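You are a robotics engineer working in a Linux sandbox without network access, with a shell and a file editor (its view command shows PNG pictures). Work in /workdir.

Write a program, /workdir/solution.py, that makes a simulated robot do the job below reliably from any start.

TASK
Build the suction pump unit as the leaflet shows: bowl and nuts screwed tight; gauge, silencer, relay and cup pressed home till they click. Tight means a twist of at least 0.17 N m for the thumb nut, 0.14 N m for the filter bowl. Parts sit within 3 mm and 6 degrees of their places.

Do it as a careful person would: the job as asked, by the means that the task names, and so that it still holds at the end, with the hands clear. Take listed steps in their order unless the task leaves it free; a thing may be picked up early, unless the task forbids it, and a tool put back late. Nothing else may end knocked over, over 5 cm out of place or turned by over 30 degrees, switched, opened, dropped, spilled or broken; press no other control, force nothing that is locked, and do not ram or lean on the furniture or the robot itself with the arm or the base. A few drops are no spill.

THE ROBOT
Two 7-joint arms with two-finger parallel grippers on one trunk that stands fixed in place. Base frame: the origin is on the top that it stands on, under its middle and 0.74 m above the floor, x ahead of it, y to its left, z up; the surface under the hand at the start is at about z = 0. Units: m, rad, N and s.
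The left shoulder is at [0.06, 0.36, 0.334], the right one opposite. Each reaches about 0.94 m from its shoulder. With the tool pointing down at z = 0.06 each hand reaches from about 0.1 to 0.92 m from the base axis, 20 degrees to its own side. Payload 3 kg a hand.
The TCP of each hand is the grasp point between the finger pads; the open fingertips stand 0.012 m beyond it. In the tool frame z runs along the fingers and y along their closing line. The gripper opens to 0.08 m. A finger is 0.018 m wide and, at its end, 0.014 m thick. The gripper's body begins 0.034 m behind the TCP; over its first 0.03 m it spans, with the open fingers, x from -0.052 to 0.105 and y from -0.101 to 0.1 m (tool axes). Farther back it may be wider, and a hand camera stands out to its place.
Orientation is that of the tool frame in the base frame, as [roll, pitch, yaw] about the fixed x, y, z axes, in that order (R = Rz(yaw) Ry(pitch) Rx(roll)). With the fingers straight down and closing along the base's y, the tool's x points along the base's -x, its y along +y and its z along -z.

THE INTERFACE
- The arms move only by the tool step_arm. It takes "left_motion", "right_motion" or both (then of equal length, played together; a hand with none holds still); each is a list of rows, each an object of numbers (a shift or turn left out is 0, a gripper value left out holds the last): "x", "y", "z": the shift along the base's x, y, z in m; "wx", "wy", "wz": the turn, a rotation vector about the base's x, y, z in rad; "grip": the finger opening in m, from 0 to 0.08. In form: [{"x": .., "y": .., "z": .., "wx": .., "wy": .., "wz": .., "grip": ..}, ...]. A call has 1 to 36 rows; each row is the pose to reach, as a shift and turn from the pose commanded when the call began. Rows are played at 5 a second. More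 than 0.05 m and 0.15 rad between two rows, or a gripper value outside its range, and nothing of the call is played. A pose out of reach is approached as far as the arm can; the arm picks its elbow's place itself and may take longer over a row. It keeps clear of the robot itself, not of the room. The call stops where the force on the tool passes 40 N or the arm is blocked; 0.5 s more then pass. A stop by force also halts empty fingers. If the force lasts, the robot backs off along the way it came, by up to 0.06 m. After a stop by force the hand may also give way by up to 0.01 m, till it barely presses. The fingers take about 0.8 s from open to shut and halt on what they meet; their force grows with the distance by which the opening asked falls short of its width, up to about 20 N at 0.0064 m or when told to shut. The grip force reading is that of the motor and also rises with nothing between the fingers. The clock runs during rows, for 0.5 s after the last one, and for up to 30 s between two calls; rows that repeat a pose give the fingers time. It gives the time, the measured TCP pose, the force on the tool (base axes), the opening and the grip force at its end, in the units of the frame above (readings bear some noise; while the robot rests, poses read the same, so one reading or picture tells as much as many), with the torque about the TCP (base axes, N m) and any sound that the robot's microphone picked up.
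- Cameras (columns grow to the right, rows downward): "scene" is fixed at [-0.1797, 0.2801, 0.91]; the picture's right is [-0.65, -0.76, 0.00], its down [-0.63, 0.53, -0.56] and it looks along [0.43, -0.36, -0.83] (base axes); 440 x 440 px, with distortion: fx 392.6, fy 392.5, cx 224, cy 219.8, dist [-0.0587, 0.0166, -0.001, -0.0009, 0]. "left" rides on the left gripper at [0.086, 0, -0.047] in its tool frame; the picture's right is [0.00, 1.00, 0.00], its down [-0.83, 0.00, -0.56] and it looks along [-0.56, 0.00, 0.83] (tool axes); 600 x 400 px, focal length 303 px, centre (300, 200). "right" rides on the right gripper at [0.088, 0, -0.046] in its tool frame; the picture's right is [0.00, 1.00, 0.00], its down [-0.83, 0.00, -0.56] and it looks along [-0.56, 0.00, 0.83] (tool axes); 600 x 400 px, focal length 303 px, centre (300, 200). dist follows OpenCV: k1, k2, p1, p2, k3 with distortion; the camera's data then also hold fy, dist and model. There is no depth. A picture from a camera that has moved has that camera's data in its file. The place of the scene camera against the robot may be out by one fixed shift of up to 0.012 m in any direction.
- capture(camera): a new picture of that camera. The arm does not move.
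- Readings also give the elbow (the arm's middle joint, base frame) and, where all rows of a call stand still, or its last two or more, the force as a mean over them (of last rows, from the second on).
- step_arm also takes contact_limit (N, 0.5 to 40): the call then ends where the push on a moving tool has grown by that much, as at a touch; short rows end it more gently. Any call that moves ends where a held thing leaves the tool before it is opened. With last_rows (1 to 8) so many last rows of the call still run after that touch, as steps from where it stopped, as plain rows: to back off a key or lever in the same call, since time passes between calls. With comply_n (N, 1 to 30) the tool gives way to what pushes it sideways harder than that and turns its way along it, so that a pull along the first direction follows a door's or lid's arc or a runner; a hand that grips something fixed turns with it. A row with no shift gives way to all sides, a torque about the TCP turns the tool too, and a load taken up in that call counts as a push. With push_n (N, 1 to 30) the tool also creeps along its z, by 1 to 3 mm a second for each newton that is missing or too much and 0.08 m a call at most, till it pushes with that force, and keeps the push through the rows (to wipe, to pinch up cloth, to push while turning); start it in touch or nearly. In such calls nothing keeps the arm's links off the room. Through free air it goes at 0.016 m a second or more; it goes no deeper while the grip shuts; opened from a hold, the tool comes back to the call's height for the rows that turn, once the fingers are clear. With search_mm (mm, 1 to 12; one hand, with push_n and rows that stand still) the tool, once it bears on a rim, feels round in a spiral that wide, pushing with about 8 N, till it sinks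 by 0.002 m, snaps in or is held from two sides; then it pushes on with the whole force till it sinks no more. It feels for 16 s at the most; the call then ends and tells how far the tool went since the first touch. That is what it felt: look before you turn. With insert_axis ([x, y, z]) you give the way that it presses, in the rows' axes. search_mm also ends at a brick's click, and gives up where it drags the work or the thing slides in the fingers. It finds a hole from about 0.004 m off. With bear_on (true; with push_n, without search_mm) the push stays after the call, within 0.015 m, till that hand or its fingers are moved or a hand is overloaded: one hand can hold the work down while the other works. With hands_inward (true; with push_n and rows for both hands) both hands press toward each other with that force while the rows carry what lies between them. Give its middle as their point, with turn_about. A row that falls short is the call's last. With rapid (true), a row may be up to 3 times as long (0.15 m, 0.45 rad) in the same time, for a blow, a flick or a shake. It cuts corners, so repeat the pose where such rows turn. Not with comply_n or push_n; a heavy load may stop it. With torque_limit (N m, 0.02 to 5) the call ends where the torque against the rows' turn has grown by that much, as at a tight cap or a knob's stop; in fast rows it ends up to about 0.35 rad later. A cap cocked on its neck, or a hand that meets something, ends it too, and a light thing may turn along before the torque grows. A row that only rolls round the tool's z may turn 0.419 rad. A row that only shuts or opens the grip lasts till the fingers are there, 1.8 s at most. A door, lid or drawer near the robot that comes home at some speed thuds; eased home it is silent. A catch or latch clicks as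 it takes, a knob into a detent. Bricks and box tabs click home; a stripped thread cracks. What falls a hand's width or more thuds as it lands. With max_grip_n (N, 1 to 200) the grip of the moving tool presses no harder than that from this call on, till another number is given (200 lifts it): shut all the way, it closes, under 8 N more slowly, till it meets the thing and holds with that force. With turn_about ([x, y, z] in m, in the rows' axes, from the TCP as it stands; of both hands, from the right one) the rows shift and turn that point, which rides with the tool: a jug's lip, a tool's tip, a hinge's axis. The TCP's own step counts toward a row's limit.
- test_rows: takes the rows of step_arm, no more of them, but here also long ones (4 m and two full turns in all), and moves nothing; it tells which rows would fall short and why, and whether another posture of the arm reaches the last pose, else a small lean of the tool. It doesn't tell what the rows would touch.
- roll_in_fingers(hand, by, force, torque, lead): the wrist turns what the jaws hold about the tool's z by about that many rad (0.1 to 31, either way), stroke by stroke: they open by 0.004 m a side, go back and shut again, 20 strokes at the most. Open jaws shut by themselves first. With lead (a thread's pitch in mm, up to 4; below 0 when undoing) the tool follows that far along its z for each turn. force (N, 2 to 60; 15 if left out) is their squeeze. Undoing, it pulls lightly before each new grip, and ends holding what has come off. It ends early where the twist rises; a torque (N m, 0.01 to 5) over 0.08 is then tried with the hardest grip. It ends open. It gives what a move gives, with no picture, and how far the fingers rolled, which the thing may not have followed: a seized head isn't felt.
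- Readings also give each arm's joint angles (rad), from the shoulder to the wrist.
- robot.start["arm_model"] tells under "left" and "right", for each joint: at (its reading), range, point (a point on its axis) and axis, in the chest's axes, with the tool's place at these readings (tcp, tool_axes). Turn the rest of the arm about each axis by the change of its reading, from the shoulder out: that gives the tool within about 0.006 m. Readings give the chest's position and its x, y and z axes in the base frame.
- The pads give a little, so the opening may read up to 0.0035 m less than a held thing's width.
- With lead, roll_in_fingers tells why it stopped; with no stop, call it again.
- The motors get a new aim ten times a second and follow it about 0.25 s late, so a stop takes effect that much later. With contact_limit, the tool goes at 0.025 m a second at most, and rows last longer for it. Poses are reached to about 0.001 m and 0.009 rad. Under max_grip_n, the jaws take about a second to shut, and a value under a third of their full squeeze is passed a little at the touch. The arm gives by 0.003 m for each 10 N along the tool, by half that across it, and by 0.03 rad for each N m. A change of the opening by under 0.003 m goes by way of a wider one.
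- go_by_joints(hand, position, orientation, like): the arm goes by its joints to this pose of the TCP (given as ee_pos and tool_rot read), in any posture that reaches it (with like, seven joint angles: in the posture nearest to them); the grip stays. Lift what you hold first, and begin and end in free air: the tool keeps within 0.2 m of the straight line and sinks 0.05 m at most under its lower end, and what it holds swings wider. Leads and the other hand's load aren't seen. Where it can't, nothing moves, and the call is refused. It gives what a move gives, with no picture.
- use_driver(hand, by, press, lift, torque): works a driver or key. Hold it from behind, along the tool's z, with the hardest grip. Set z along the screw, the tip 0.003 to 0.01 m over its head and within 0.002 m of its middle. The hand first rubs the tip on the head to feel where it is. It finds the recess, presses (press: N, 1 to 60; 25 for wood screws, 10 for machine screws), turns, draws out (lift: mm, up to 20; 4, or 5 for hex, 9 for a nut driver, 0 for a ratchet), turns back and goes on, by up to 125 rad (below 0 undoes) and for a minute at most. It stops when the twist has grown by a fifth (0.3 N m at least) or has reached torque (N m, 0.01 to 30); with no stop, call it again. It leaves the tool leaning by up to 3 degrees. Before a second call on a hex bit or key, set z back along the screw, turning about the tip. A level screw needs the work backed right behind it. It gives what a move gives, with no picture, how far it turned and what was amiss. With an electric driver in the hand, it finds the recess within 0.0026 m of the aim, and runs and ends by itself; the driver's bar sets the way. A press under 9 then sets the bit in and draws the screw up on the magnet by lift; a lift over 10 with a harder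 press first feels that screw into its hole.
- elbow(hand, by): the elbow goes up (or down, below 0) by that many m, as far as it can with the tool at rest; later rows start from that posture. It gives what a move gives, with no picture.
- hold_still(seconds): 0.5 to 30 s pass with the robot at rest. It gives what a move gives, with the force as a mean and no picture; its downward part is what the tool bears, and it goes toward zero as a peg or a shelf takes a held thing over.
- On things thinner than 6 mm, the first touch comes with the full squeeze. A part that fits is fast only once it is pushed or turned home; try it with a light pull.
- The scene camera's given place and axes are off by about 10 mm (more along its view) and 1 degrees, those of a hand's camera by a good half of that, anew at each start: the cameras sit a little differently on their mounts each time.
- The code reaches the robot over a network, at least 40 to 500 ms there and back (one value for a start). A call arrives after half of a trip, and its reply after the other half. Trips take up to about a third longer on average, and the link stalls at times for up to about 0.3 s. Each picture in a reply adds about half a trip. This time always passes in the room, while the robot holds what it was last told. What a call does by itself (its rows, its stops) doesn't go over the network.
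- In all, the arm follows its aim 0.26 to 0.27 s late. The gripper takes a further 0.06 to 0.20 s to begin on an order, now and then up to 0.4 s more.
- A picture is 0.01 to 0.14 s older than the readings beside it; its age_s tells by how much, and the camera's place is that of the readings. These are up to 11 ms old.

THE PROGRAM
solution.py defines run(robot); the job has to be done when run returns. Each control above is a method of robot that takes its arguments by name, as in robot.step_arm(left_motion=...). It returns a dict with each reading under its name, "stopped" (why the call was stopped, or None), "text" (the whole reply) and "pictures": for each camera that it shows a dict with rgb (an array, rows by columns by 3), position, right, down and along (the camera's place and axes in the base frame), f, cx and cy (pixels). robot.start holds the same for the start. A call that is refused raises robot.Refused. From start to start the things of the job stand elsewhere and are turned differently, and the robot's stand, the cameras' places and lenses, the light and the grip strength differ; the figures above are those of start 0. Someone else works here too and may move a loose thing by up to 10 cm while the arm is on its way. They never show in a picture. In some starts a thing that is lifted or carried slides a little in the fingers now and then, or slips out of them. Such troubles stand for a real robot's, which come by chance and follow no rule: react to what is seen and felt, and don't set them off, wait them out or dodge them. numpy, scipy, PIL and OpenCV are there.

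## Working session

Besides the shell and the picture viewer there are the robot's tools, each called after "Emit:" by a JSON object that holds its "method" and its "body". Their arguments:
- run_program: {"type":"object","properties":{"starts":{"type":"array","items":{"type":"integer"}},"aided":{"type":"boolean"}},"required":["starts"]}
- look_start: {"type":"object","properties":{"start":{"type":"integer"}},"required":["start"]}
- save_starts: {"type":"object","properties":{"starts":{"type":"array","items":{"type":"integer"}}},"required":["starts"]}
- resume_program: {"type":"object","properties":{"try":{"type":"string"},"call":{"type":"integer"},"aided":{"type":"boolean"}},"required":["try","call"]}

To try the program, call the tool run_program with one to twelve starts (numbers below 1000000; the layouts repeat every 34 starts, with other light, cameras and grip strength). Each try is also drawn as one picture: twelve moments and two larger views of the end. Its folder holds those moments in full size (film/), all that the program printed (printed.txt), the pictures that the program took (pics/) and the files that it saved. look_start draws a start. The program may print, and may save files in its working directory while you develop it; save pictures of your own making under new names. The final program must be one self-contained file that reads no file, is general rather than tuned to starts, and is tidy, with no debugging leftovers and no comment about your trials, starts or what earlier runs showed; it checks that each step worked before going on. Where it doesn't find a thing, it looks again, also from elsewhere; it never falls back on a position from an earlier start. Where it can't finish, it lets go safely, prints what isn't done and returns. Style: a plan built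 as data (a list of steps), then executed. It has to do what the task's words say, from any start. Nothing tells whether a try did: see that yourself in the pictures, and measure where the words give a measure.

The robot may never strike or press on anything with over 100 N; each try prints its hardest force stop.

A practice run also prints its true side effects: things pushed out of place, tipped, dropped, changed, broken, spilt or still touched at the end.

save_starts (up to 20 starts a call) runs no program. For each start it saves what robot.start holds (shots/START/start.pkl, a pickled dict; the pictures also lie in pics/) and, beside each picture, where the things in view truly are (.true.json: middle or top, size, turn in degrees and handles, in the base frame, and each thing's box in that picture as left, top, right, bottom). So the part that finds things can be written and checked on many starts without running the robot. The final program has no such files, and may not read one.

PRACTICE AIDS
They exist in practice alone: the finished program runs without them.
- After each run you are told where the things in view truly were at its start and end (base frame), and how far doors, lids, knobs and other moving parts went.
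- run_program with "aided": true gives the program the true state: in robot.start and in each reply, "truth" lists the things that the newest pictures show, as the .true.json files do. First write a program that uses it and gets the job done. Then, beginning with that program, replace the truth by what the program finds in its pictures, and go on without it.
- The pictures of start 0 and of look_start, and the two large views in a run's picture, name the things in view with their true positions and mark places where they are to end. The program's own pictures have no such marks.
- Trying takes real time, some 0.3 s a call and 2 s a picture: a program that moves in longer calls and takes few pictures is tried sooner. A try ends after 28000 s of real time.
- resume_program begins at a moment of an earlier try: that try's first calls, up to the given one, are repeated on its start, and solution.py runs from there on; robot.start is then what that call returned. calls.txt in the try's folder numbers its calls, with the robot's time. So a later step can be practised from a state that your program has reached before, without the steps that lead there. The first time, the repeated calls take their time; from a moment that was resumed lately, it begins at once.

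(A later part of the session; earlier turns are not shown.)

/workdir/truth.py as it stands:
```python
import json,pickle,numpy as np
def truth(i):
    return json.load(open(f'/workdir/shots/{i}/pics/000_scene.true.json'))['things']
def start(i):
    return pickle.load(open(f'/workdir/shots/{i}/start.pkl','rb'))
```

Emit:
{"method": "run_program", "body": {"starts": [0,1,3,5,8,11,14,15,21,26,28,30], "aided": true}}

```text
start 0: the program ran to its end; ended at 190 s after 142 calls; force stops 0; side effects: none; picture: runs/012_start0/film.png
truly, at the start (base frame, m): pump chassis middle [0.261, -0.126, 0.041], turned -86.0 degrees; rubber pad middle [0.021, 0.151, 0.006], turned 150.0 degrees; vacuum pump middle [0.106, 0.16, 0.03], turned -146.0 degrees; clamp plate middle [0.385, 0.128, 0.023], turned -88.0 degrees; filter element middle [0.366, -0.443, 0.009], turned -2.0 degrees; valve coil middle [0.292, -0.369, 0.023], turned 57.0 degrees; thumb nut middle [0.325, 0.113, 0.015], turned -98.0 degrees; thumb nut middle [0.28, 0.083, 0.015], turned 155.0 degrees; thumb nut middle [0.256, 0.277, 0.007], turned -77.0 degrees; filter bowl middle [0.109, -0.144, 0.024], turned -139.0 degrees; vacuum gauge middle [0.418, -0.301, 0.014], turned -41.0 degrees; bronze silencer middle [0.168, -0.449, 0.008], turned 123.0 degrees; relay middle [0.422, -0.102, 0.016], turned 37.0 degrees; suction cup middle [0.387, -0.497, 0.014], turned -135.0 degrees; leaflet middle [0.596, -0.185, 0.154], turned -88.0 degrees; small parts board middle [0.285, -0.345, 0.014], turned -90.0 degrees
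truly, at the end (base frame, m): pump chassis middle [0.261, -0.126, 0.041], turned -86.0 degrees; rubber pad middle [0.021, 0.151, 0.006], turned 150.0 degrees; vacuum pump middle [0.106, 0.16, 0.03], turned -146.0 degrees; clamp plate middle [0.385, 0.128, 0.023], turned -88.0 degrees; filter element middle [0.366, -0.443, 0.009], turned -2.0 degrees; valve coil middle [0.292, -0.369, 0.023], turned 57.0 degrees; thumb nut middle [0.325, 0.113, 0.015], turned -98.0 degrees; thumb nut middle [0.28, 0.083, 0.015], turned 155.0 degrees; thumb nut middle [0.256, 0.277, 0.007], turned -77.0 degrees; filter bowl middle [0.109, -0.144, 0.024], turned -139.0 degrees; vacuum gauge middle [0.418, -0.301, 0.014], turned -41.0 degrees; bronze silencer middle [0.168, -0.449, 0.008], turned 123.0 degrees; relay middle [0.422, -0.102, 0.016], turned 37.0 degrees; suction cup middle [0.387, -0.497, 0.014], turned -135.0 degrees; red lead middle [0.243, 0.36, 0.003]; red plug middle [0.36, 0.324, 0.008], turned -90.0 degrees
real 225 cpu 10

start 1: the program ran to its end; ended at 186 s after 113 calls; force stops 0; side effects: none; picture: runs/012_start1/film.png
truly, at the start (base frame, m): pump chassis middle [0.275, -0.19, 0.041], turned 8.0 degrees; rubber pad middle [0.394, 0.218, 0.006], turned 83.0 degrees; vacuum pump middle [0.435, -0.041, 0.035], turned 118.0 degrees; clamp plate middle [0.44, 0.075, 0.023], turned -89.0 degrees; filter element middle [0.459, -0.289, 0.015], turned -77.0 degrees; thumb nut middle [0.47, -0.198, 0.007], turned 173.0 degrees; thumb nut middle [0.278, 0.027, 0.015], turned 141.0 degrees; thumb nut middle [0.119, -0.022, 0.007], turned -149.0 degrees; filter bowl middle [0.253, -0.351, 0.032], turned 63.0 degrees; vacuum gauge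 middle [0.439, -0.481, 0.021], turned -54.0 degrees; bronze silencer middle [0.426, -0.541, 0.008], turned 13.0 degrees; relay middle [0.285, 0.116, 0.024], turned -160.0 degrees; suction cup middle [0.35, -0.491, 0.014], turned -147.0 degrees; leaflet middle [0.645, -0.212, 0.154], turned -84.0 degrees; small parts board middle [0.335, -0.395, 0.014], turned -90.0 degrees; large parts board middle [0.355, 0.074, 0.01], turned -89.0 degrees
truly, at the end (base frame, m): pump chassis middle [0.275, -0.19, 0.041], turned 8.0 degrees; rubber pad middle [0.394, 0.218, 0.006], turned 83.0 degrees; vacuum pump middle [0.435, -0.041, 0.035], turned 118.0 degrees; clamp plate middle [0.44, 0.075, 0.023], turned -89.0 degrees; filter element middle [0.459, -0.289, 0.015], turned -77.0 degrees; thumb nut middle [0.47, -0.198, 0.007], turned 173.0 degrees; thumb nut middle [0.278, 0.027, 0.015], turned 141.0 degrees; thumb nut middle [0.119, -0.022, 0.007], turned -149.0 degrees; filter bowl middle [0.253, -0.351, 0.032], turned 63.0 degrees; vacuum gauge middle [0.439, -0.481, 0.021], turned -54.0 degrees; bronze silencer middle [0.426, -0.541, 0.008], turned 13.0 degrees; relay middle [0.285, 0.116, 0.024], turned -160.0 degrees; suction cup middle [0.35, -0.491, 0.014], turned -147.0 degrees; large parts board middle [0.355, 0.074, 0.01], turned -89.0 degrees; red lead middle [0.293, 0.31, 0.003]; red plug middle [0.41, 0.346, 0.008], turned -90.0 degrees
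real 223 cpu 11

start 3: the program ran to its end; ended at 200 s after 157 calls; force stops 0; side effects: none; picture: runs/012_start3/film.png
truly, at the start (base frame, m): pump chassis middle [0.314, -0.363, 0.041], turned -94.0 degrees; rubber pad middle [0.121, -0.181, 0.006], turned -126.0 degrees; vacuum pump middle [0.097, -0.222, 0.03], turned 109.0 degrees; clamp plate middle [0.43, -0.12, 0.023], turned -90.0 degrees; filter element middle [0.519, -0.664, 0.015], turned -97.0 degrees; valve coil middle [0.4, -0.712, 0.015], turned -57.0 degrees; thumb nut middle [0.433, -0.012, 0.01], turned 92.0 degrees; thumb nut middle [0.105, -0.057, 0.007], turned 12.0 degrees; thumb nut middle [0.329, -0.028, 0.015], turned -155.0 degrees; filter bowl middle [0.106, -0.63, 0.024], turned 172.0 degrees; vacuum gauge middle [0.163, -0.507, 0.021], turned -41.0 degrees; bronze silencer middle [0.47, -0.333, 0.022], turned -58.0 degrees; relay middle [0.312, 0.027, 0.016], turned 121.0 degrees; suction cup middle [0.131, -0.691, 0.014], turned 169.0 degrees; small parts board middle [0.335, -0.595, 0.014], turned -90.0 degrees; red plug middle [0.41, 0.074, 0.008], turned -90.0 degrees
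truly, at the end (base frame, m): pump chassis middle [0.314, -0.363, 0.041], turned -94.0 degrees; rubber pad middle [0.121, -0.181, 0.006], turned -126.0 degrees; vacuum pump middle [0.097, -0.222, 0.03], turned 109.0 degrees; clamp plate middle [0.43, -0.12, 0.023], turned -90.0 degrees; filter element middle [0.519, -0.664, 0.015], turned -97.0 degrees; valve coil middle [0.4, -0.712, 0.015], turned -57.0 degrees; thumb nut middle [0.433, -0.012, 0.01], turned 92.0 degrees; thumb nut middle [0.105, -0.057, 0.007], turned 12.0 degrees; thumb nut middle [0.329, -0.028, 0.015], turned -155.0 degrees; vacuum gauge middle [0.163, -0.507, 0.021], turned -41.0 degrees; bronze silencer middle [0.47, -0.333, 0.022], turned -58.0 degrees; relay middle [0.312, 0.027, 0.016], turned 121.0 degrees; suction cup middle [0.131, -0.691, 0.014], turned 169.0 degrees; red lead middle [0.293, 0.11, 0.003]; red plug middle [0.41, 0.074, 0.008], turned -90.0 degrees; large parts board middle [0.345, -0.12, 0.01], turned -90.0 degrees
real 237 cpu 9

start 5: the program ran to its end; ended at 158 s after 111 calls; force stops 0; side effects: none; picture: runs/012_start5/film.png
truly, at the start (base frame, m): pump chassis middle [0.243, -0.174, 0.041], turned -91.0 degrees; rubber pad middle [0.213, -0.009, 0.013], turned 56.0 degrees; clamp plate middle [0.43, 0.08, 0.023], turned -90.0 degrees; filter element middle [0.403, -0.237, 0.015], turned 71.0 degrees; valve coil middle [0.492, -0.446, 0.015], turned -168.0 degrees; thumb nut middle [0.331, 0.163, 0.015], turned 161.0 degrees; thumb nut middle [0.38, -0.004, 0.015], turned -174.0 degrees; thumb nut middle [0.121, 0.001, 0.007], turned 97.0 degrees; filter bowl middle [0.43, -0.504, 0.017], turned -8.0 degrees; vacuum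 gauge middle [0.444, -0.17, 0.021], turned 120.0 degrees; bronze silencer middle [0.298, -0.517, 0.022], turned -14.0 degrees; relay middle [0.318, 0.102, 0.024], turned -31.0 degrees; suction cup middle [0.365, -0.373, 0.022], turned -78.0 degrees; leaflet middle [0.643, -0.07, 0.154], turned -84.0 degrees; small parts board middle [0.335, -0.395, 0.014], turned -90.0 degrees; red plug middle [0.41, 0.274, 0.008], turned -90.0 degrees
truly, at the end (base frame, m): pump chassis middle [0.243, -0.174, 0.041], turned -91.0 degrees; rubber pad middle [0.213, -0.009, 0.013], turned 56.0 degrees; vacuum pump middle [0.132, 0.229, 0.03], turned -25.0 degrees; clamp plate middle [0.43, 0.08, 0.023], turned -90.0 degrees; filter element middle [0.403, -0.237, 0.015], turned 71.0 degrees; valve coil middle [0.492, -0.446, 0.015], turned -168.0 degrees; thumb nut middle [0.331, 0.163, 0.015], turned 161.0 degrees; thumb nut middle [0.38, -0.004, 0.015], turned -174.0 degrees; thumb nut middle [0.121, 0.001, 0.007], turned 97.0 degrees; filter bowl middle [0.43, -0.504, 0.017], turned -8.0 degrees; vacuum gauge middle [0.444, -0.17, 0.021], turned 120.0 degrees; bronze silencer middle [0.298, -0.517, 0.022], turned -14.0 degrees; relay middle [0.318, 0.102, 0.024], turned -31.0 degrees; suction cup middle [0.365, -0.373, 0.022], turned -78.0 degrees; large parts board middle [0.345, 0.08, 0.01], turned -90.0 degrees; red plug middle [0.41, 0.274, 0.008], turned -90.0 degrees
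real 189 cpu 8

start 8: the program ran to its end; ended at 196 s after 162 calls; force stops 0; side effects: none; picture: runs/012_start8/film.png
truly, at the start (base frame, m): pump chassis middle [0.302, -0.265, 0.041], turned -93.0 degrees; rubber pad middle [0.107, 0.077, 0.011], turned -53.0 degrees; vacuum pump middle [0.107, 0.007, 0.034], turned 151.0 degrees; clamp plate middle [0.342, 0.0, 0.023], turned -85.0 degrees; filter element middle [0.182, -0.22, 0.015], turned -126.0 degrees; valve coil middle [0.321, -0.599, 0.013], turned 14.0 degrees; thumb nut middle [0.227, -0.099, 0.015], turned 121.0 degrees; thumb nut middle [0.432, -0.182, 0.007], turned 114.0 degrees; thumb nut middle [0.175, 0.035, 0.015], turned 36.0 degrees; filter bowl middle [0.165, -0.543, 0.024], turned 52.0 degrees; vacuum gauge middle [0.432, -0.62, 0.021], turned 79.0 degrees; bronze silencer middle [0.414, -0.4, 0.022], turned -145.0 degrees; relay middle [0.135, -0.203, 0.016], turned 151.0 degrees; suction cup middle [0.325, -0.486, 0.022], turned 40.0 degrees; leaflet middle [0.644, -0.242, 0.154], turned -94.0 degrees; small parts board middle [0.335, -0.495, 0.014], turned -90.0 degrees
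truly, at the end (base frame, m): pump chassis middle [0.302, -0.265, 0.041], turned -93.0 degrees; rubber pad middle [0.107, 0.077, 0.011], turned -53.0 degrees; vacuum pump middle [0.107, 0.007, 0.034], turned 151.0 degrees; clamp plate middle [0.342, 0.0, 0.023], turned -85.0 degrees; filter element middle [0.182, -0.22, 0.015], turned -126.0 degrees; valve coil middle [0.321, -0.599, 0.013], turned 14.0 degrees; thumb nut middle [0.227, -0.099, 0.015], turned 121.0 degrees; thumb nut middle [0.432, -0.182, 0.007], turned 114.0 degrees; thumb nut middle [0.175, 0.035, 0.015], turned 36.0 degrees; filter bowl middle [0.165, -0.543, 0.024], turned 52.0 degrees; vacuum gauge middle [0.432, -0.62, 0.021], turned 79.0 degrees; bronze silencer middle [0.414, -0.4, 0.022], turned -145.0 degrees; relay middle [0.135, -0.203, 0.016], turned 151.0 degrees; suction cup middle [0.325, -0.486, 0.022], turned 40.0 degrees; large parts board middle [0.258, -0.007, 0.01], turned -85.0 degrees; red lead middle [0.293, 0.21, 0.003]
real 232 cpu 9

start 11: the program ran to its end; ended at 181 s after 148 calls; force stops 0; side effects: none; picture: runs/012_start11/film.png
truly, at the start (base frame, m): pump chassis middle [0.299, -0.18, 0.041], turned 175.0 degrees; rubber pad middle [0.077, 0.149, 0.006], turned 19.0 degrees; vacuum pump middle [0.343, 0.101, 0.038], turned 14.0 degrees; clamp plate middle [0.43, 0.08, 0.023], turned -90.0 degrees; valve coil middle [0.163, -0.427, 0.015], turned 27.0 degrees; thumb nut middle [0.105, -0.015, 0.007], turned -28.0 degrees; thumb nut middle [0.441, 0.187, 0.01], turned 120.0 degrees; thumb nut middle [0.228, 0.088, 0.015], turned 159.0 degrees; filter bowl middle [0.335, -0.529, 0.024], turned 0.0 degrees; vacuum gauge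 middle [0.497, -0.313, 0.021], turned -87.0 degrees; bronze silencer middle [0.276, -0.376, 0.016], turned -91.0 degrees; relay middle [0.293, -0.06, 0.016], turned -107.0 degrees; suction cup middle [0.405, -0.499, 0.014], turned -66.0 degrees; leaflet middle [0.643, -0.142, 0.154], turned -92.0 degrees; small parts board middle [0.358, -0.376, 0.014], turned -84.0 degrees; large parts board middle [0.345, 0.08, 0.01], turned -90.0 degrees
truly, at the end (base frame, m): pump chassis middle [0.299, -0.18, 0.041], turned 175.0 degrees; rubber pad middle [0.077, 0.149, 0.006], turned 19.0 degrees; vacuum pump middle [0.343, 0.101, 0.038], turned 14.0 degrees; clamp plate middle [0.43, 0.08, 0.023], turned -90.0 degrees; valve coil middle [0.163, -0.427, 0.015], turned 27.0 degrees; thumb nut middle [0.105, -0.015, 0.007], turned -28.0 degrees; thumb nut middle [0.441, 0.187, 0.01], turned 120.0 degrees; thumb nut middle [0.228, 0.088, 0.015], turned 159.0 degrees; filter bowl middle [0.335, -0.529, 0.024], turned 0.0 degrees; vacuum gauge middle [0.497, -0.313, 0.021], turned -87.0 degrees; bronze silencer middle [0.276, -0.376, 0.016], turned -91.0 degrees; relay middle [0.293, -0.06, 0.016], turned -107.0 degrees; suction cup middle [0.405, -0.499, 0.014], turned -66.0 degrees; large parts board middle [0.345, 0.08, 0.01], turned -90.0 degrees; leaflet middle [0.643, -0.142, 0.154], turned -92.0 degrees; small parts board middle [0.358, -0.376, 0.014], turned -84.0 degrees
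real 211 cpu 9

start 14: the program ran to its end; ended at 218 s after 148 calls; force stops 0; side effects: none; picture: runs/012_start14/film.png
truly, at the start (base frame, m): pump chassis middle [0.31, -0.27, 0.041], turned -90.0 degrees; rubber pad middle [0.455, 0.088, 0.012], turned 98.0 degrees; vacuum pump middle [0.148, -0.117, 0.03], turned 32.0 degrees; clamp plate middle [0.43, -0.02, 0.023], turned -90.0 degrees; filter element middle [0.505, -0.49, 0.015], turned -108.0 degrees; thumb nut middle [0.376, 0.08, 0.015], turned 66.0 degrees; thumb nut middle [0.371, -0.132, 0.011], turned -3.0 degrees; thumb nut middle [0.444, -0.191, 0.007], turned 162.0 degrees; filter bowl middle [0.29, -0.517, 0.032], turned -25.0 degrees; vacuum gauge middle [0.187, -0.439, 0.021], turned -162.0 degrees; bronze silencer middle [0.33, -0.569, 0.016], turned -146.0 degrees; relay middle [0.189, -0.297, 0.016], turned -154.0 degrees; suction cup middle [0.495, -0.523, 0.011], turned -7.0 degrees; small parts board middle [0.335, -0.495, 0.014], turned -90.0 degrees; leaflet middle [0.651, -0.303, 0.154], turned -88.0 degrees; large parts board middle [0.345, -0.019, 0.01], turned -90.0 degrees
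truly, at the end (base frame, m): pump chassis middle [0.31, -0.27, 0.041], turned -90.0 degrees; rubber pad middle [0.455, 0.088, 0.012], turned 98.0 degrees; vacuum pump middle [0.148, -0.117, 0.03], turned 32.0 degrees; clamp plate middle [0.43, -0.02, 0.023], turned -90.0 degrees; filter element middle [0.505, -0.49, 0.015], turned -108.0 degrees; thumb nut middle [0.376, 0.08, 0.015], turned 66.0 degrees; thumb nut middle [0.371, -0.132, 0.011], turned -3.0 degrees; thumb nut middle [0.444, -0.191, 0.007], turned 162.0 degrees; filter bowl middle [0.29, -0.517, 0.032], turned -25.0 degrees; vacuum gauge middle [0.187, -0.439, 0.021], turned -162.0 degrees; bronze silencer middle [0.33, -0.569, 0.016], turned -146.0 degrees; relay middle [0.189, -0.297, 0.016], turned -154.0 degrees; suction cup middle [0.495, -0.523, 0.011], turned -7.0 degrees; red plug middle [0.41, 0.174, 0.008], turned -90.0 degrees; large parts board middle [0.345, -0.019, 0.01], turned -90.0 degrees; red lead middle [0.293, 0.21, 0.003]
real 241 cpu 9

start 15: the program ran to its end; ended at 196 s after 176 calls; force stops 0; side effects: none; picture: runs/012_start15/film.png
truly, at the start (base frame, m): pump chassis middle [0.31, -0.57, 0.041], turned -90.0 degrees; vacuum pump middle [0.367, -0.328, 0.038], turned 38.0 degrees; clamp plate middle [0.43, -0.32, 0.023], turned -90.0 degrees; filter element middle [0.159, -0.921, 0.015], turned 10.0 degrees; valve coil middle [0.157, -0.791, 0.015], turned 52.0 degrees; thumb nut middle [0.435, -0.17, 0.007], turned 35.0 degrees; thumb nut middle [0.408, -0.416, 0.015], turned -131.0 degrees; thumb nut middle [0.296, -0.262, 0.015], turned 165.0 degrees; filter bowl middle [0.177, -0.596, 0.024], turned 156.0 degrees; vacuum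 gauge middle [0.182, -0.508, 0.021], turned 158.0 degrees; bronze silencer middle [0.407, -0.697, 0.022], turned 0.0 degrees; relay middle [0.457, -0.592, 0.016], turned 146.0 degrees; suction cup middle [0.42, -0.906, 0.014], turned -59.0 degrees; red plug middle [0.41, -0.054, 0.008], turned -90.0 degrees; yellow plug middle [0.41, 0.014, 0.008], turned -90.0 degrees; red plug middle [0.41, -0.126, 0.008], turned -90.0 degrees
truly, at the end (base frame, m): pump chassis middle [0.31, -0.57, 0.041], turned -90.0 degrees; rubber pad middle [0.228, -0.293, 0.014], turned -25.0 degrees; vacuum pump middle [0.367, -0.328, 0.038], turned 38.0 degrees; clamp plate middle [0.43, -0.32, 0.023], turned -90.0 degrees; filter element middle [0.159, -0.921, 0.015], turned 10.0 degrees; valve coil middle [0.157, -0.791, 0.015], turned 52.0 degrees; thumb nut middle [0.408, -0.416, 0.015], turned -131.0 degrees; thumb nut middle [0.296, -0.262, 0.015], turned 165.0 degrees; filter bowl middle [0.177, -0.596, 0.024], turned 156.0 degrees; vacuum gauge middle [0.182, -0.508, 0.021], turned 158.0 degrees; bronze silencer middle [0.407, -0.697, 0.022], turned 0.0 degrees; relay middle [0.457, -0.592, 0.016], turned 146.0 degrees; suction cup middle [0.42, -0.906, 0.014], turned -59.0 degrees; large parts board middle [0.345, -0.32, 0.01], turned -90.0 degrees; red lead middle [0.293, -0.09, 0.003]; small parts board middle [0.335, -0.795, 0.014], turned -90.0 degrees
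real 241 cpu 10

start 21: the program ran to its end; ended at 260 s after 159 calls; force stops 0; side effects: none; picture: runs/012_start21/film.png
truly, at the start (base frame, m): pump chassis middle [0.31, -0.47, 0.041], turned -90.0 degrees; rubber pad middle [0.097, -0.197, 0.006], turned 64.0 degrees; vacuum pump middle [0.195, -0.224, 0.034], turned 35.0 degrees; clamp plate middle [0.43, -0.22, 0.023], turned -90.0 degrees; filter element middle [0.107, -0.764, 0.023], turned 54.0 degrees; valve coil middle [0.449, -0.633, 0.015], turned 164.0 degrees; thumb nut middle [0.291, -0.248, 0.015], turned -77.0 degrees; thumb nut middle [0.432, -0.327, 0.011], turned 174.0 degrees; thumb nut middle [0.193, -0.415, 0.007], turned -166.0 degrees; filter bowl middle [0.1, -0.678, 0.032], turned 95.0 degrees; vacuum gauge middle [0.454, -0.416, 0.021], turned 45.0 degrees; bronze silencer middle [0.098, -0.723, 0.016], turned -118.0 degrees; relay middle [0.294, -0.084, 0.016], turned -87.0 degrees; suction cup middle [0.189, -0.478, 0.014], turned 177.0 degrees; small parts board middle [0.204, -0.697, 0.014], turned -83.0 degrees; red plug middle [0.41, -0.026, 0.008], turned -90.0 degrees
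truly, at the end (base frame, m): pump chassis middle [0.31, -0.47, 0.041], turned -90.0 degrees; rubber pad middle [0.097, -0.197, 0.006], turned 64.0 degrees; vacuum pump middle [0.195, -0.224, 0.034], turned 35.0 degrees; clamp plate middle [0.43, -0.22, 0.023], turned -90.0 degrees; filter element middle [0.107, -0.764, 0.023], turned 54.0 degrees; valve coil middle [0.449, -0.633, 0.015], turned 164.0 degrees; thumb nut middle [0.291, -0.248, 0.015], turned -77.0 degrees; thumb nut middle [0.432, -0.327, 0.011], turned 174.0 degrees; thumb nut middle [0.193, -0.415, 0.007], turned -166.0 degrees; filter bowl middle [0.1, -0.678, 0.032], turned 95.0 degrees; vacuum gauge middle [0.454, -0.416, 0.021], turned 45.0 degrees; bronze silencer middle [0.098, -0.723, 0.016], turned -118.0 degrees; relay middle [0.294, -0.084, 0.016], turned -87.0 degrees; suction cup middle [0.189, -0.478, 0.014], turned 177.0 degrees; large parts board middle [0.345, -0.22, 0.01], turned -90.0 degrees; small parts board middle [0.204, -0.697, 0.014], turned -83.0 degrees
real 269 cpu 9

start 26: the program ran to its end; ended at 217 s after 174 calls; force stops 0; side effects: none; picture: runs/012_start26/film.png
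truly, at the start (base frame, m): pump chassis middle [0.262, -0.337, 0.041], turned 166.0 degrees; rubber pad middle [0.14, -0.076, 0.006], turned 51.0 degrees; vacuum pump middle [0.356, -0.165, 0.038], turned -102.0 degrees; clamp plate middle [0.43, -0.12, 0.023], turned -90.0 degrees; filter element middle [0.058, -0.493, 0.015], turned -4.0 degrees; valve coil middle [0.47, -0.432, 0.015], turned 76.0 degrees; thumb nut middle [0.084, -0.121, 0.007], turned -5.0 degrees; thumb nut middle [0.459, -0.021, 0.015], turned -109.0 degrees; thumb nut middle [0.251, -0.066, 0.015], turned -132.0 degrees; filter bowl middle [0.253, -0.548, 0.032], turned 123.0 degrees; vacuum gauge middle [0.173, -0.657, 0.021], turned -9.0 degrees; bronze silencer middle [0.458, -0.559, 0.022], turned 60.0 degrees; relay middle [0.461, -0.312, 0.016], turned -71.0 degrees; suction cup middle [0.392, -0.744, 0.014], turned -162.0 degrees; red plug middle [0.41, 0.074, 0.008], turned -90.0 degrees; large parts board middle [0.345, -0.12, 0.01], turned -90.0 degrees
truly, at the end (base frame, m): pump chassis middle [0.262, -0.337, 0.041], turned 166.0 degrees; rubber pad middle [0.14, -0.076, 0.006], turned 51.0 degrees; vacuum pump middle [0.356, -0.165, 0.038], turned -102.0 degrees; clamp plate middle [0.43, -0.12, 0.023], turned -90.0 degrees; valve coil middle [0.47, -0.432, 0.015], turned 76.0 degrees; thumb nut middle [0.084, -0.121, 0.007], turned -5.0 degrees; thumb nut middle [0.459, -0.021, 0.015], turned -109.0 degrees; thumb nut middle [0.251, -0.066, 0.015], turned -132.0 degrees; filter bowl middle [0.253, -0.548, 0.032], turned 123.0 degrees; bronze silencer middle [0.458, -0.559, 0.022], turned 60.0 degrees; relay middle [0.461, -0.312, 0.016], turned -71.0 degrees; suction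 cup middle [0.392, -0.744, 0.014], turned -162.0 degrees; red plug middle [0.41, 0.074, 0.008], turned -90.0 degrees; red plug middle [0.41, 0.146, 0.008], turned -90.0 degrees; yellow plug middle [0.41, 0.214, 0.008], turned -90.0 degrees; red lead middle [0.293, 0.11, 0.003]
real 253 cpu 9

start 28: the program ran to its end; ended at 185 s after 142 calls; force stops 0; side effects: none; picture: runs/012_start28/film.png
truly, at the start (base frame, m): pump chassis middle [0.307, -0.259, 0.041], turned -90.0 degrees; rubber pad middle [0.258, -0.063, 0.014], turned -70.0 degrees; vacuum pump middle [0.416, 0.112, 0.03], turned -100.0 degrees; clamp plate middle [0.43, -0.02, 0.023], turned -90.0 degrees; filter element middle [0.461, -0.351, 0.015], turned 1.0 degrees; valve coil middle [0.165, -0.295, 0.015], turned 45.0 degrees; thumb nut middle [0.112, -0.042, 0.007], turned 111.0 degrees; thumb nut middle [0.307, 0.135, 0.007], turned -176.0 degrees; thumb nut middle [0.064, -0.194, 0.007], turned -31.0 degrees; vacuum gauge middle [0.42, -0.623, 0.021], turned -78.0 degrees; relay middle [0.279, 0.101, 0.013], turned -166.0 degrees; suction cup middle [0.419, -0.298, 0.014], turned 146.0 degrees; leaflet middle [0.635, -0.389, 0.154], turned -93.0 degrees; small parts board middle [0.229, -0.536, 0.014], turned -83.0 degrees; large parts board middle [0.345, -0.02, 0.01], turned -90.0 degrees; red plug middle [0.41, 0.174, 0.008], turned -90.0 degrees
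truly, at the end (base frame, m): pump chassis middle [0.307, -0.259, 0.041], turned -90.0 degrees; rubber pad middle [0.258, -0.063, 0.014], turned -70.0 degrees; vacuum pump middle [0.416, 0.112, 0.03], turned -100.0 degrees; clamp plate middle [0.43, -0.02, 0.023], turned -90.0 degrees; filter element middle [0.461, -0.351, 0.015], turned 1.0 degrees; valve coil middle [0.165, -0.295, 0.015], turned 45.0 degrees; thumb nut middle [0.112, -0.042, 0.007], turned 111.0 degrees; thumb nut middle [0.307, 0.135, 0.007], turned -176.0 degrees; thumb nut middle [0.064, -0.194, 0.007], turned -31.0 degrees; filter bowl middle [0.276, -0.556, 0.032], turned -95.0 degrees; vacuum gauge middle [0.42, -0.623, 0.021], turned -78.0 degrees; relay middle [0.279, 0.101, 0.013], turned -166.0 degrees; suction cup middle [0.419, -0.298, 0.014], turned 146.0 degrees; red lead middle [0.293, 0.21, 0.003]; large parts board middle [0.345, -0.02, 0.01], turned -90.0 degrees; red plug middle [0.41, 0.174, 0.008], turned -90.0 degrees
real 213 cpu 8

start 30: the program ran to its end; ended at 209 s after 121 calls; force stops 0; side effects: none; picture: runs/012_start30/film.png
truly, at the start (base frame, m): pump chassis middle [0.252, -0.169, 0.041], turned -150.0 degrees; rubber pad middle [0.418, 0.198, 0.012], turned 57.0 degrees; vacuum pump middle [0.454, -0.184, 0.03], turned -111.0 degrees; clamp plate middle [0.434, 0.086, 0.023], turned -88.0 degrees; filter element middle [0.494, -0.282, 0.015], turned 82.0 degrees; thumb nut middle [0.435, -0.003, 0.015], turned -178.0 degrees; thumb nut middle [0.138, 0.081, 0.007], turned -142.0 degrees; filter bowl middle [0.408, -0.499, 0.017], turned 172.0 degrees; vacuum gauge middle [0.235, -0.352, 0.021], turned -6.0 degrees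; relay middle [0.49, 0.161, 0.019], turned 15.0 degrees; suction cup middle [0.366, -0.552, 0.014], turned -77.0 degrees; leaflet middle [0.65, -0.197, 0.154], turned -89.0 degrees; small parts board middle [0.356, -0.387, 0.014], turned -91.0 degrees; red plug middle [0.41, 0.274, 0.008], turned -90.0 degrees; red plug middle [0.41, 0.346, 0.008], turned -90.0 degrees; large parts board middle [0.349, 0.083, 0.01], turned -88.0 degrees
truly, at the end (base frame, m): pump chassis middle [0.252, -0.169, 0.041], turned -150.0 degrees; rubber pad middle [0.418, 0.198, 0.012], turned 57.0 degrees; vacuum pump middle [0.454, -0.184, 0.03], turned -111.0 degrees; clamp plate middle [0.434, 0.086, 0.023], turned -88.0 degrees; filter element middle [0.494, -0.282, 0.015], turned 82.0 degrees; thumb nut middle [0.435, -0.003, 0.015], turned -178.0 degrees; thumb nut middle [0.138, 0.081, 0.007], turned -142.0 degrees; filter bowl middle [0.408, -0.499, 0.017], turned 172.0 degrees; vacuum gauge middle [0.235, -0.352, 0.021], turned -6.0 degrees; relay middle [0.49, 0.161, 0.019], turned 15.0 degrees; suction cup middle [0.366, -0.552, 0.014], turned -77.0 degrees; large parts board middle [0.349, 0.083, 0.01], turned -88.0 degrees; red plug middle [0.41, 0.274, 0.008], turned -90.0 degrees; red plug middle [0.41, 0.346, 0.008], turned -90.0 degrees; red lead middle [0.293, 0.31, 0.003]; yellow plug middle [0.41, 0.414, 0.008], turned -90.0 degrees
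real 236 cpu 7
```

```bash
cd /workdir; mkdir -p data; for d in runs/012_start*; do n=${d##*start}; mkdir -p data/$n; mv $d/v*.png $d/meta.pkl data/$n/; echo $n $(ls data/$n | wc -l) $(cat $d/printed.txt) $(cut -c1-150 $d/log.txt | head -4); done
```

```text
0 46 real 225 cpu 10 go_by_joints was refused: it found no way there; nothing moved [ 0.3 -0.9 0. -2. 0. 1.3 0. ] [0.05400001] go_by_joints was refused: it found no way there; nothing moved [ 0.3 -0.9 0. -2. 0. 1.3 0. ] [0.05400001] go_by_joints was refused: it found no way there; nothing moved [ 0.3 -0.9 0. -2. 0. 1.3 0. ] [0.05400001] go_by_joints was refused: it found no way there; nothing moved [ 0.3 -0.9 0. -2. 0. 1.3 0. ] [0.05400001]
1 46 real 223 cpu 11 no route no route no route no route
11 46 real 211 cpu 9 go_by_joints was refused: it found no way there; nothing moved [ 0.3 -0.9 0. -2. 0. 1.3 0. ] [0.05400001] go_by_joints was refused: it found no way there; nothing moved [ 0.3 -0.9 0. -2. 0. 1.3 0. ] [0.05400001] go_by_joints was refused: it found no way there; nothing moved [ 0.3 -0.9 0. -2. 0. 1.3 0. ] [0.05400001] go_by_joints was refused: it found no way there; nothing moved [ 0.3 -0.9 0. -2. 0. 1.3 0. ] [0.05400001]
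14 46 real 241 cpu 9 go_by_joints was refused: it found no way there; nothing moved [ 0.3 -0.9 0. -2. 0. 1.3 0. ] [0.05400001] go_by_joints was refused: it found no way there; nothing moved [ 0.3 -0.9 0. -2. 0. 1.3 0. ] [0.05400001] go_by_joints was refused: it found no way there; nothing moved [ 0.3 -0.9 0. -2. 0. 1.3 0. ] [0.05400001] go_by_joints was refused: it found no way there; nothing moved [ 0.3 -0.9 0. -2. 0. 1.3 0. ] [0.05400001]
15 47 real 241 cpu 10 go_by_joints was refused: it found no way there; nothing moved [ 0.3 -0.9 0. -2. 0. 1.3 0. ] [0.05400001] go_by_joints was refused: it found no way there; nothing moved [ 0.3 -0.9 0. -2. 0. 1.3 0. ] [0.05400001] go_by_joints was refused: it found no way there; nothing moved [ 0.3 -0.9 0. -2. 0. 1.3 0. ] [0.05400001] go_by_joints was refused: it found no way there; nothing moved [ 0.3 -0.9 0. -2. 0. 1.3 0. ] [0.05400001]
21 48 real 269 cpu 9 go_by_joints was refused: it found no way there; nothing moved [ 0.3 -0.9 0. -2. 0. 1.3 0. ] [0.05400001] go_by_joints was refused: it found no way there; nothing moved [ 0.3 -0.9 0. -2. 0. 1.3 0. ] [0.05400001] go_by_joints was refused: it found no way there; nothing moved [ 0.3 -0.9 0. -2. 0. 1.3 0. ] [0.05400001] go_by_joints was refused: it found no way there; nothing moved [ 0.3 -0.9 0. -2. 0. 1.3 0. ] [0.05400001]
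26 47 real 253 cpu 9 go_by_joints was refused: it found no way there; nothing moved [ 0.3 -0.9 0. -2. 0. 1.3 0. ] [0.05400001] go_by_joints was refused: it found no way there; nothing moved [ 0.3 -0.9 0. -2. 0. 1.3 0. ] [0.05400001] go_by_joints was refused: it found no way there; nothing moved [ 0.3 -0.9 0. -2. 0. 1.3 0. ] [0.05400001] go_by_joints was refused: it found no way there; nothing moved [ 0.3 -0.9 0. -2. 0. 1.3 0. ] [0.05400001]
28 46 real 213 cpu 8 go_by_joints was refused: it found no way there; nothing moved [ 0.3 -0.9 0. -2. 0. 1.3 0. ] [0.05400001] go_by_joints was refused: it found no way there; nothing moved [ 0.3 -0.9 0. -2. 0. 1.3 0. ] [0.05400001] go_by_joints was refused: it found no way there; nothing moved [ 0.3 -0.9 0. -2. 0. 1.3 0. ] [0.05400001] go_by_joints was refused: it found no way there; nothing moved [ 0.3 -0.9 0. -2. 0. 1.3 0. ] [0.05400001]
3 47 real 237 cpu 9 go_by_joints was refused: it found no way there; nothing moved [ 0.3 -0.9 0. -2. 0. 1.3 0. ] [0.05400001] go_by_joints was refused: it found no way there; nothing moved [ 0.3 -0.9 0. -2. 0. 1.3 0. ] [0.05400001] go_by_joints was refused: it found no way there; nothing moved [ 0.3 -0.9 0. -2. 0. 1.3 0. ] [0.05400001] go_by_joints was refused: it found no way there; nothing moved [ 0.3 -0.9 0. -2. 0. 1.3 0. ] [0.05400001]
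30 44 real 236 cpu 7 go_by_joints was refused: it found no way there; nothing moved [ 0.67 0.76 -1.55 -2.93 1.37 2.36 0.97] [0.05400001] go_by_joints was refused: it found no way there; nothing moved [ 0.68 0.85 -1.54 -2.93 1.42 2.28 0.43] [0.05400001] go_by_joints was refused: it found no way there; nothing moved [ 0.69 0.96 -1.52 -2.93 1.47 2.18 -0.11] [0.05400001] go_by_joints was refused: it found no way there; nothing moved [-2.31 -0.92 1.45 -2.93 1.29 2.18 1.09] [0.05400001]
5 46 real 189 cpu 8 go_by_joints was refused: it found no way there; nothing moved [ 0.96 1.33 -1.55 -2.95 1.19 1.5 0.19] [0.04185961] go_by_joints was refused: it found no way there; nothing moved [ 1.26 1.51 -1.47 -2.98 1.23 1.46 -0.11] [0.04182562] go_by_joints was refused: it found no way there; nothing moved [ 0.75 1.44 -1.56 -2.97 1.3 1.31 0.43] [0.02987179] no route
8 44 real 232 cpu 9 go_by_joints was refused: it found no way there; nothing moved [ 0.3 -0.9 0. -2. 0. 1.3 0. ] [0.05400001] go_by_joints was refused: it found no way there; nothing moved [ 0.3 -0.9 0. -2. 0. 1.3 0. ] [0.05400001] go_by_joints was refused: it found no way there; nothing moved [ 0.3 -0.9 0. -2. 0. 1.3 0. ] [0.05400001] go_by_joints was refused: it found no way there; nothing moved [ 0.3 -0.9 0. -2. 0. 1.3 0. ] [0.05400001]
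```

```bash
cd /workdir && head -12 runs/012_start0/calls.txt | cut -c1-400; for n in 0 1 5 30 8; do python3 -c "
from truth import *
print($n,start($n)['pictures']['scene']['position'],start($n)['left_joint angles'])"; done; cat runs/012_start*/log.txt | grep -v ' 0.3 -0.9' | sort | uniq -c | sort -rn | cut -c1-8,60-160 | head -50;  grep -c ' 0.3 -0.9' runs/012_start*/log.txt
```

```text
1 0.1 s capture
2 0.3 s capture
3 3.1 s go_by_joints
4 3.5 s capture
5 6.0 s go_by_joints
6 6.1 s capture
7 8.1 s go_by_joints
8 8.3 s capture
9 11.0 s go_by_joints
10 11.1 s capture
11 15.7 s go_by_joints
12 15.8 s capture
0 [-0.1797  0.2801  0.91  ] [0.297, -0.229, 0.129, 2.269, 0.033, 1.1, 0.408]
1 [-0.0438 -0.0414  0.995 ] [0.595, -0.024, 0.079, 2.053, 0.002, 1.114, 0.672]
5 [-0.0994  0.295   0.8368] [0.276, 0.243, 0.154, 1.712, -0.038, 1.19, 0.44]
30 [-0.0914 -0.0223  0.8664] [0.23, 0.307, 0.087, 1.728, -0.03, 1.107, 0.326]
8 [ 0.098  -0.1184  1.0443] [0.682, 0.403, 0.101, 1.487, -0.042, 1.253, 0.791]
     48 thing moved [ 0.  -0.9  0.  -2.   0.   1.3  0. ] [0.05400001]
     12 
      3 thing moved [-1.2   1.25 -0.2  -0.74  0.44  2.59  2.05] [0.04385971]
      2 thing moved [-1.2   1.17 -0.18 -0.87  0.37  2.47  0.67] [0.04580273]
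      2 thing moved [-1.12  1.2  -0.39 -0.87  0.36  2.47 -0.95] [0.04127906]
      1 thing moved [-2.4  -1.04  1.45 -2.94  1.34  2.07  0.97] [0.0527762]
      1 thing moved [-2.31 -0.92  1.45 -2.93  1.29  2.18  1.09] [0.05400001]
      1 thing moved [-1.21  1.08 -0.11 -0.93  0.31  2.63  2.11] [0.04840083]
      1 thing moved [-1.12  1.2  -0.39 -0.87  0.36  2.47 -0.95] [0.04141454]
      1 thing moved [-1.12  0.95 -0.21 -1.04  0.38  2.59  2.11] [0.05400001]
      1 thing moved [ 1.26  1.51 -1.47 -2.98  1.23  1.46 -0.11] [0.04182562]
      1 thing moved [ 0.96  1.33 -1.55 -2.95  1.19  1.5   0.19] [0.04185961]
      1 thing moved [ 0.75  1.44 -1.56 -2.97  1.3   1.31  0.43] [0.02987179]
      1 thing moved [ 0.69  0.96 -1.52 -2.93  1.47  2.18 -0.11] [0.05400001]
      1 thing moved [ 0.68  0.85 -1.54 -2.93  1.42  2.28  0.43] [0.05400001]
      1 thing moved [ 0.67  0.76 -1.55 -2.93  1.37  2.36  0.97] [0.05400001]
      1 thing moved [ 0.61  1.05 -1.53 -2.94  1.5   2.09  0.31] [0.0521568]
      1 thing moved [ 0.61  0.77 -1.59 -2.96  1.37  2.35 -0.71] [0.04727019]
      1 thing moved [ 0.61  0.73 -1.6  -2.96  1.35  2.39 -0.17] [0.0472612]
      1 thing moved [ 0.  -0.9  0.  -2.   0.   1.3  0. ] [0.00893623]
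      1 
      1 
      1 
      1 
runs/012_start0/log.txt:24
runs/012_start1/log.txt:0
runs/012_start11/log.txt:24
runs/012_start14/log.txt:30
runs/012_start15/log.txt:38
runs/012_start21/log.txt:38
runs/012_start26/log.txt:35
runs/012_start28/log.txt:26
runs/012_start3/log.txt:31
runs/012_start30/log.txt:0
runs/012_start5/log.txt:0
runs/012_start8/log.txt:28
```

```bash
cd /workdir; ls; ls src data; wc -l src/*
```

```text
c0.pkl
c1.pkl
data
dev.py
fake.py
kin0.py
lib0.py
mk.sh
pics
runs
shots
solution.py
src
start0
t1.py
t2.py
t3.py
t4.py
truth.py
viz.py
data:
0
1
11
14
15
21
26
28
3
30
5
8

src:
a_geometry.py
b_shapes.py
c_arms.py
d1_edges.py
e_body.py
exp0.py
kin.py
x_collect.py
x_exp1.py
x_exp2.py
x_survey0.py
  235 src/a_geometry.py
   37 src/b_shapes.py
  238 src/c_arms.py
  125 src/d1_edges.py
   51 src/e_body.py
   54 src/exp0.py
   73 src/kin.py
   94 src/x_collect.py
  130 src/x_exp1.py
   55 src/x_exp2.py
   66 src/x_survey0.py
 1158 total
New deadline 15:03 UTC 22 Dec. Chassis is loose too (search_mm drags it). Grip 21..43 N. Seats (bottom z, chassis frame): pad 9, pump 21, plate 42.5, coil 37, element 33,
valve nut touch 72.5 -> tight 66.5 (37 rad), bowl touch 31 -> 25 (19 rad), silencer 15 ('heard: snap', low force). search_mm=4 slid silencer off fitting. push_n=28 slides fingers.
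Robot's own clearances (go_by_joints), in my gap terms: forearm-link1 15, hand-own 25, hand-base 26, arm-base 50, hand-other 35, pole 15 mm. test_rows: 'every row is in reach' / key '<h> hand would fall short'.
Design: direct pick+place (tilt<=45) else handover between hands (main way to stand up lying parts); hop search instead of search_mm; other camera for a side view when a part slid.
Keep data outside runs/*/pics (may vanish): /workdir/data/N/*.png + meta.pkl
```

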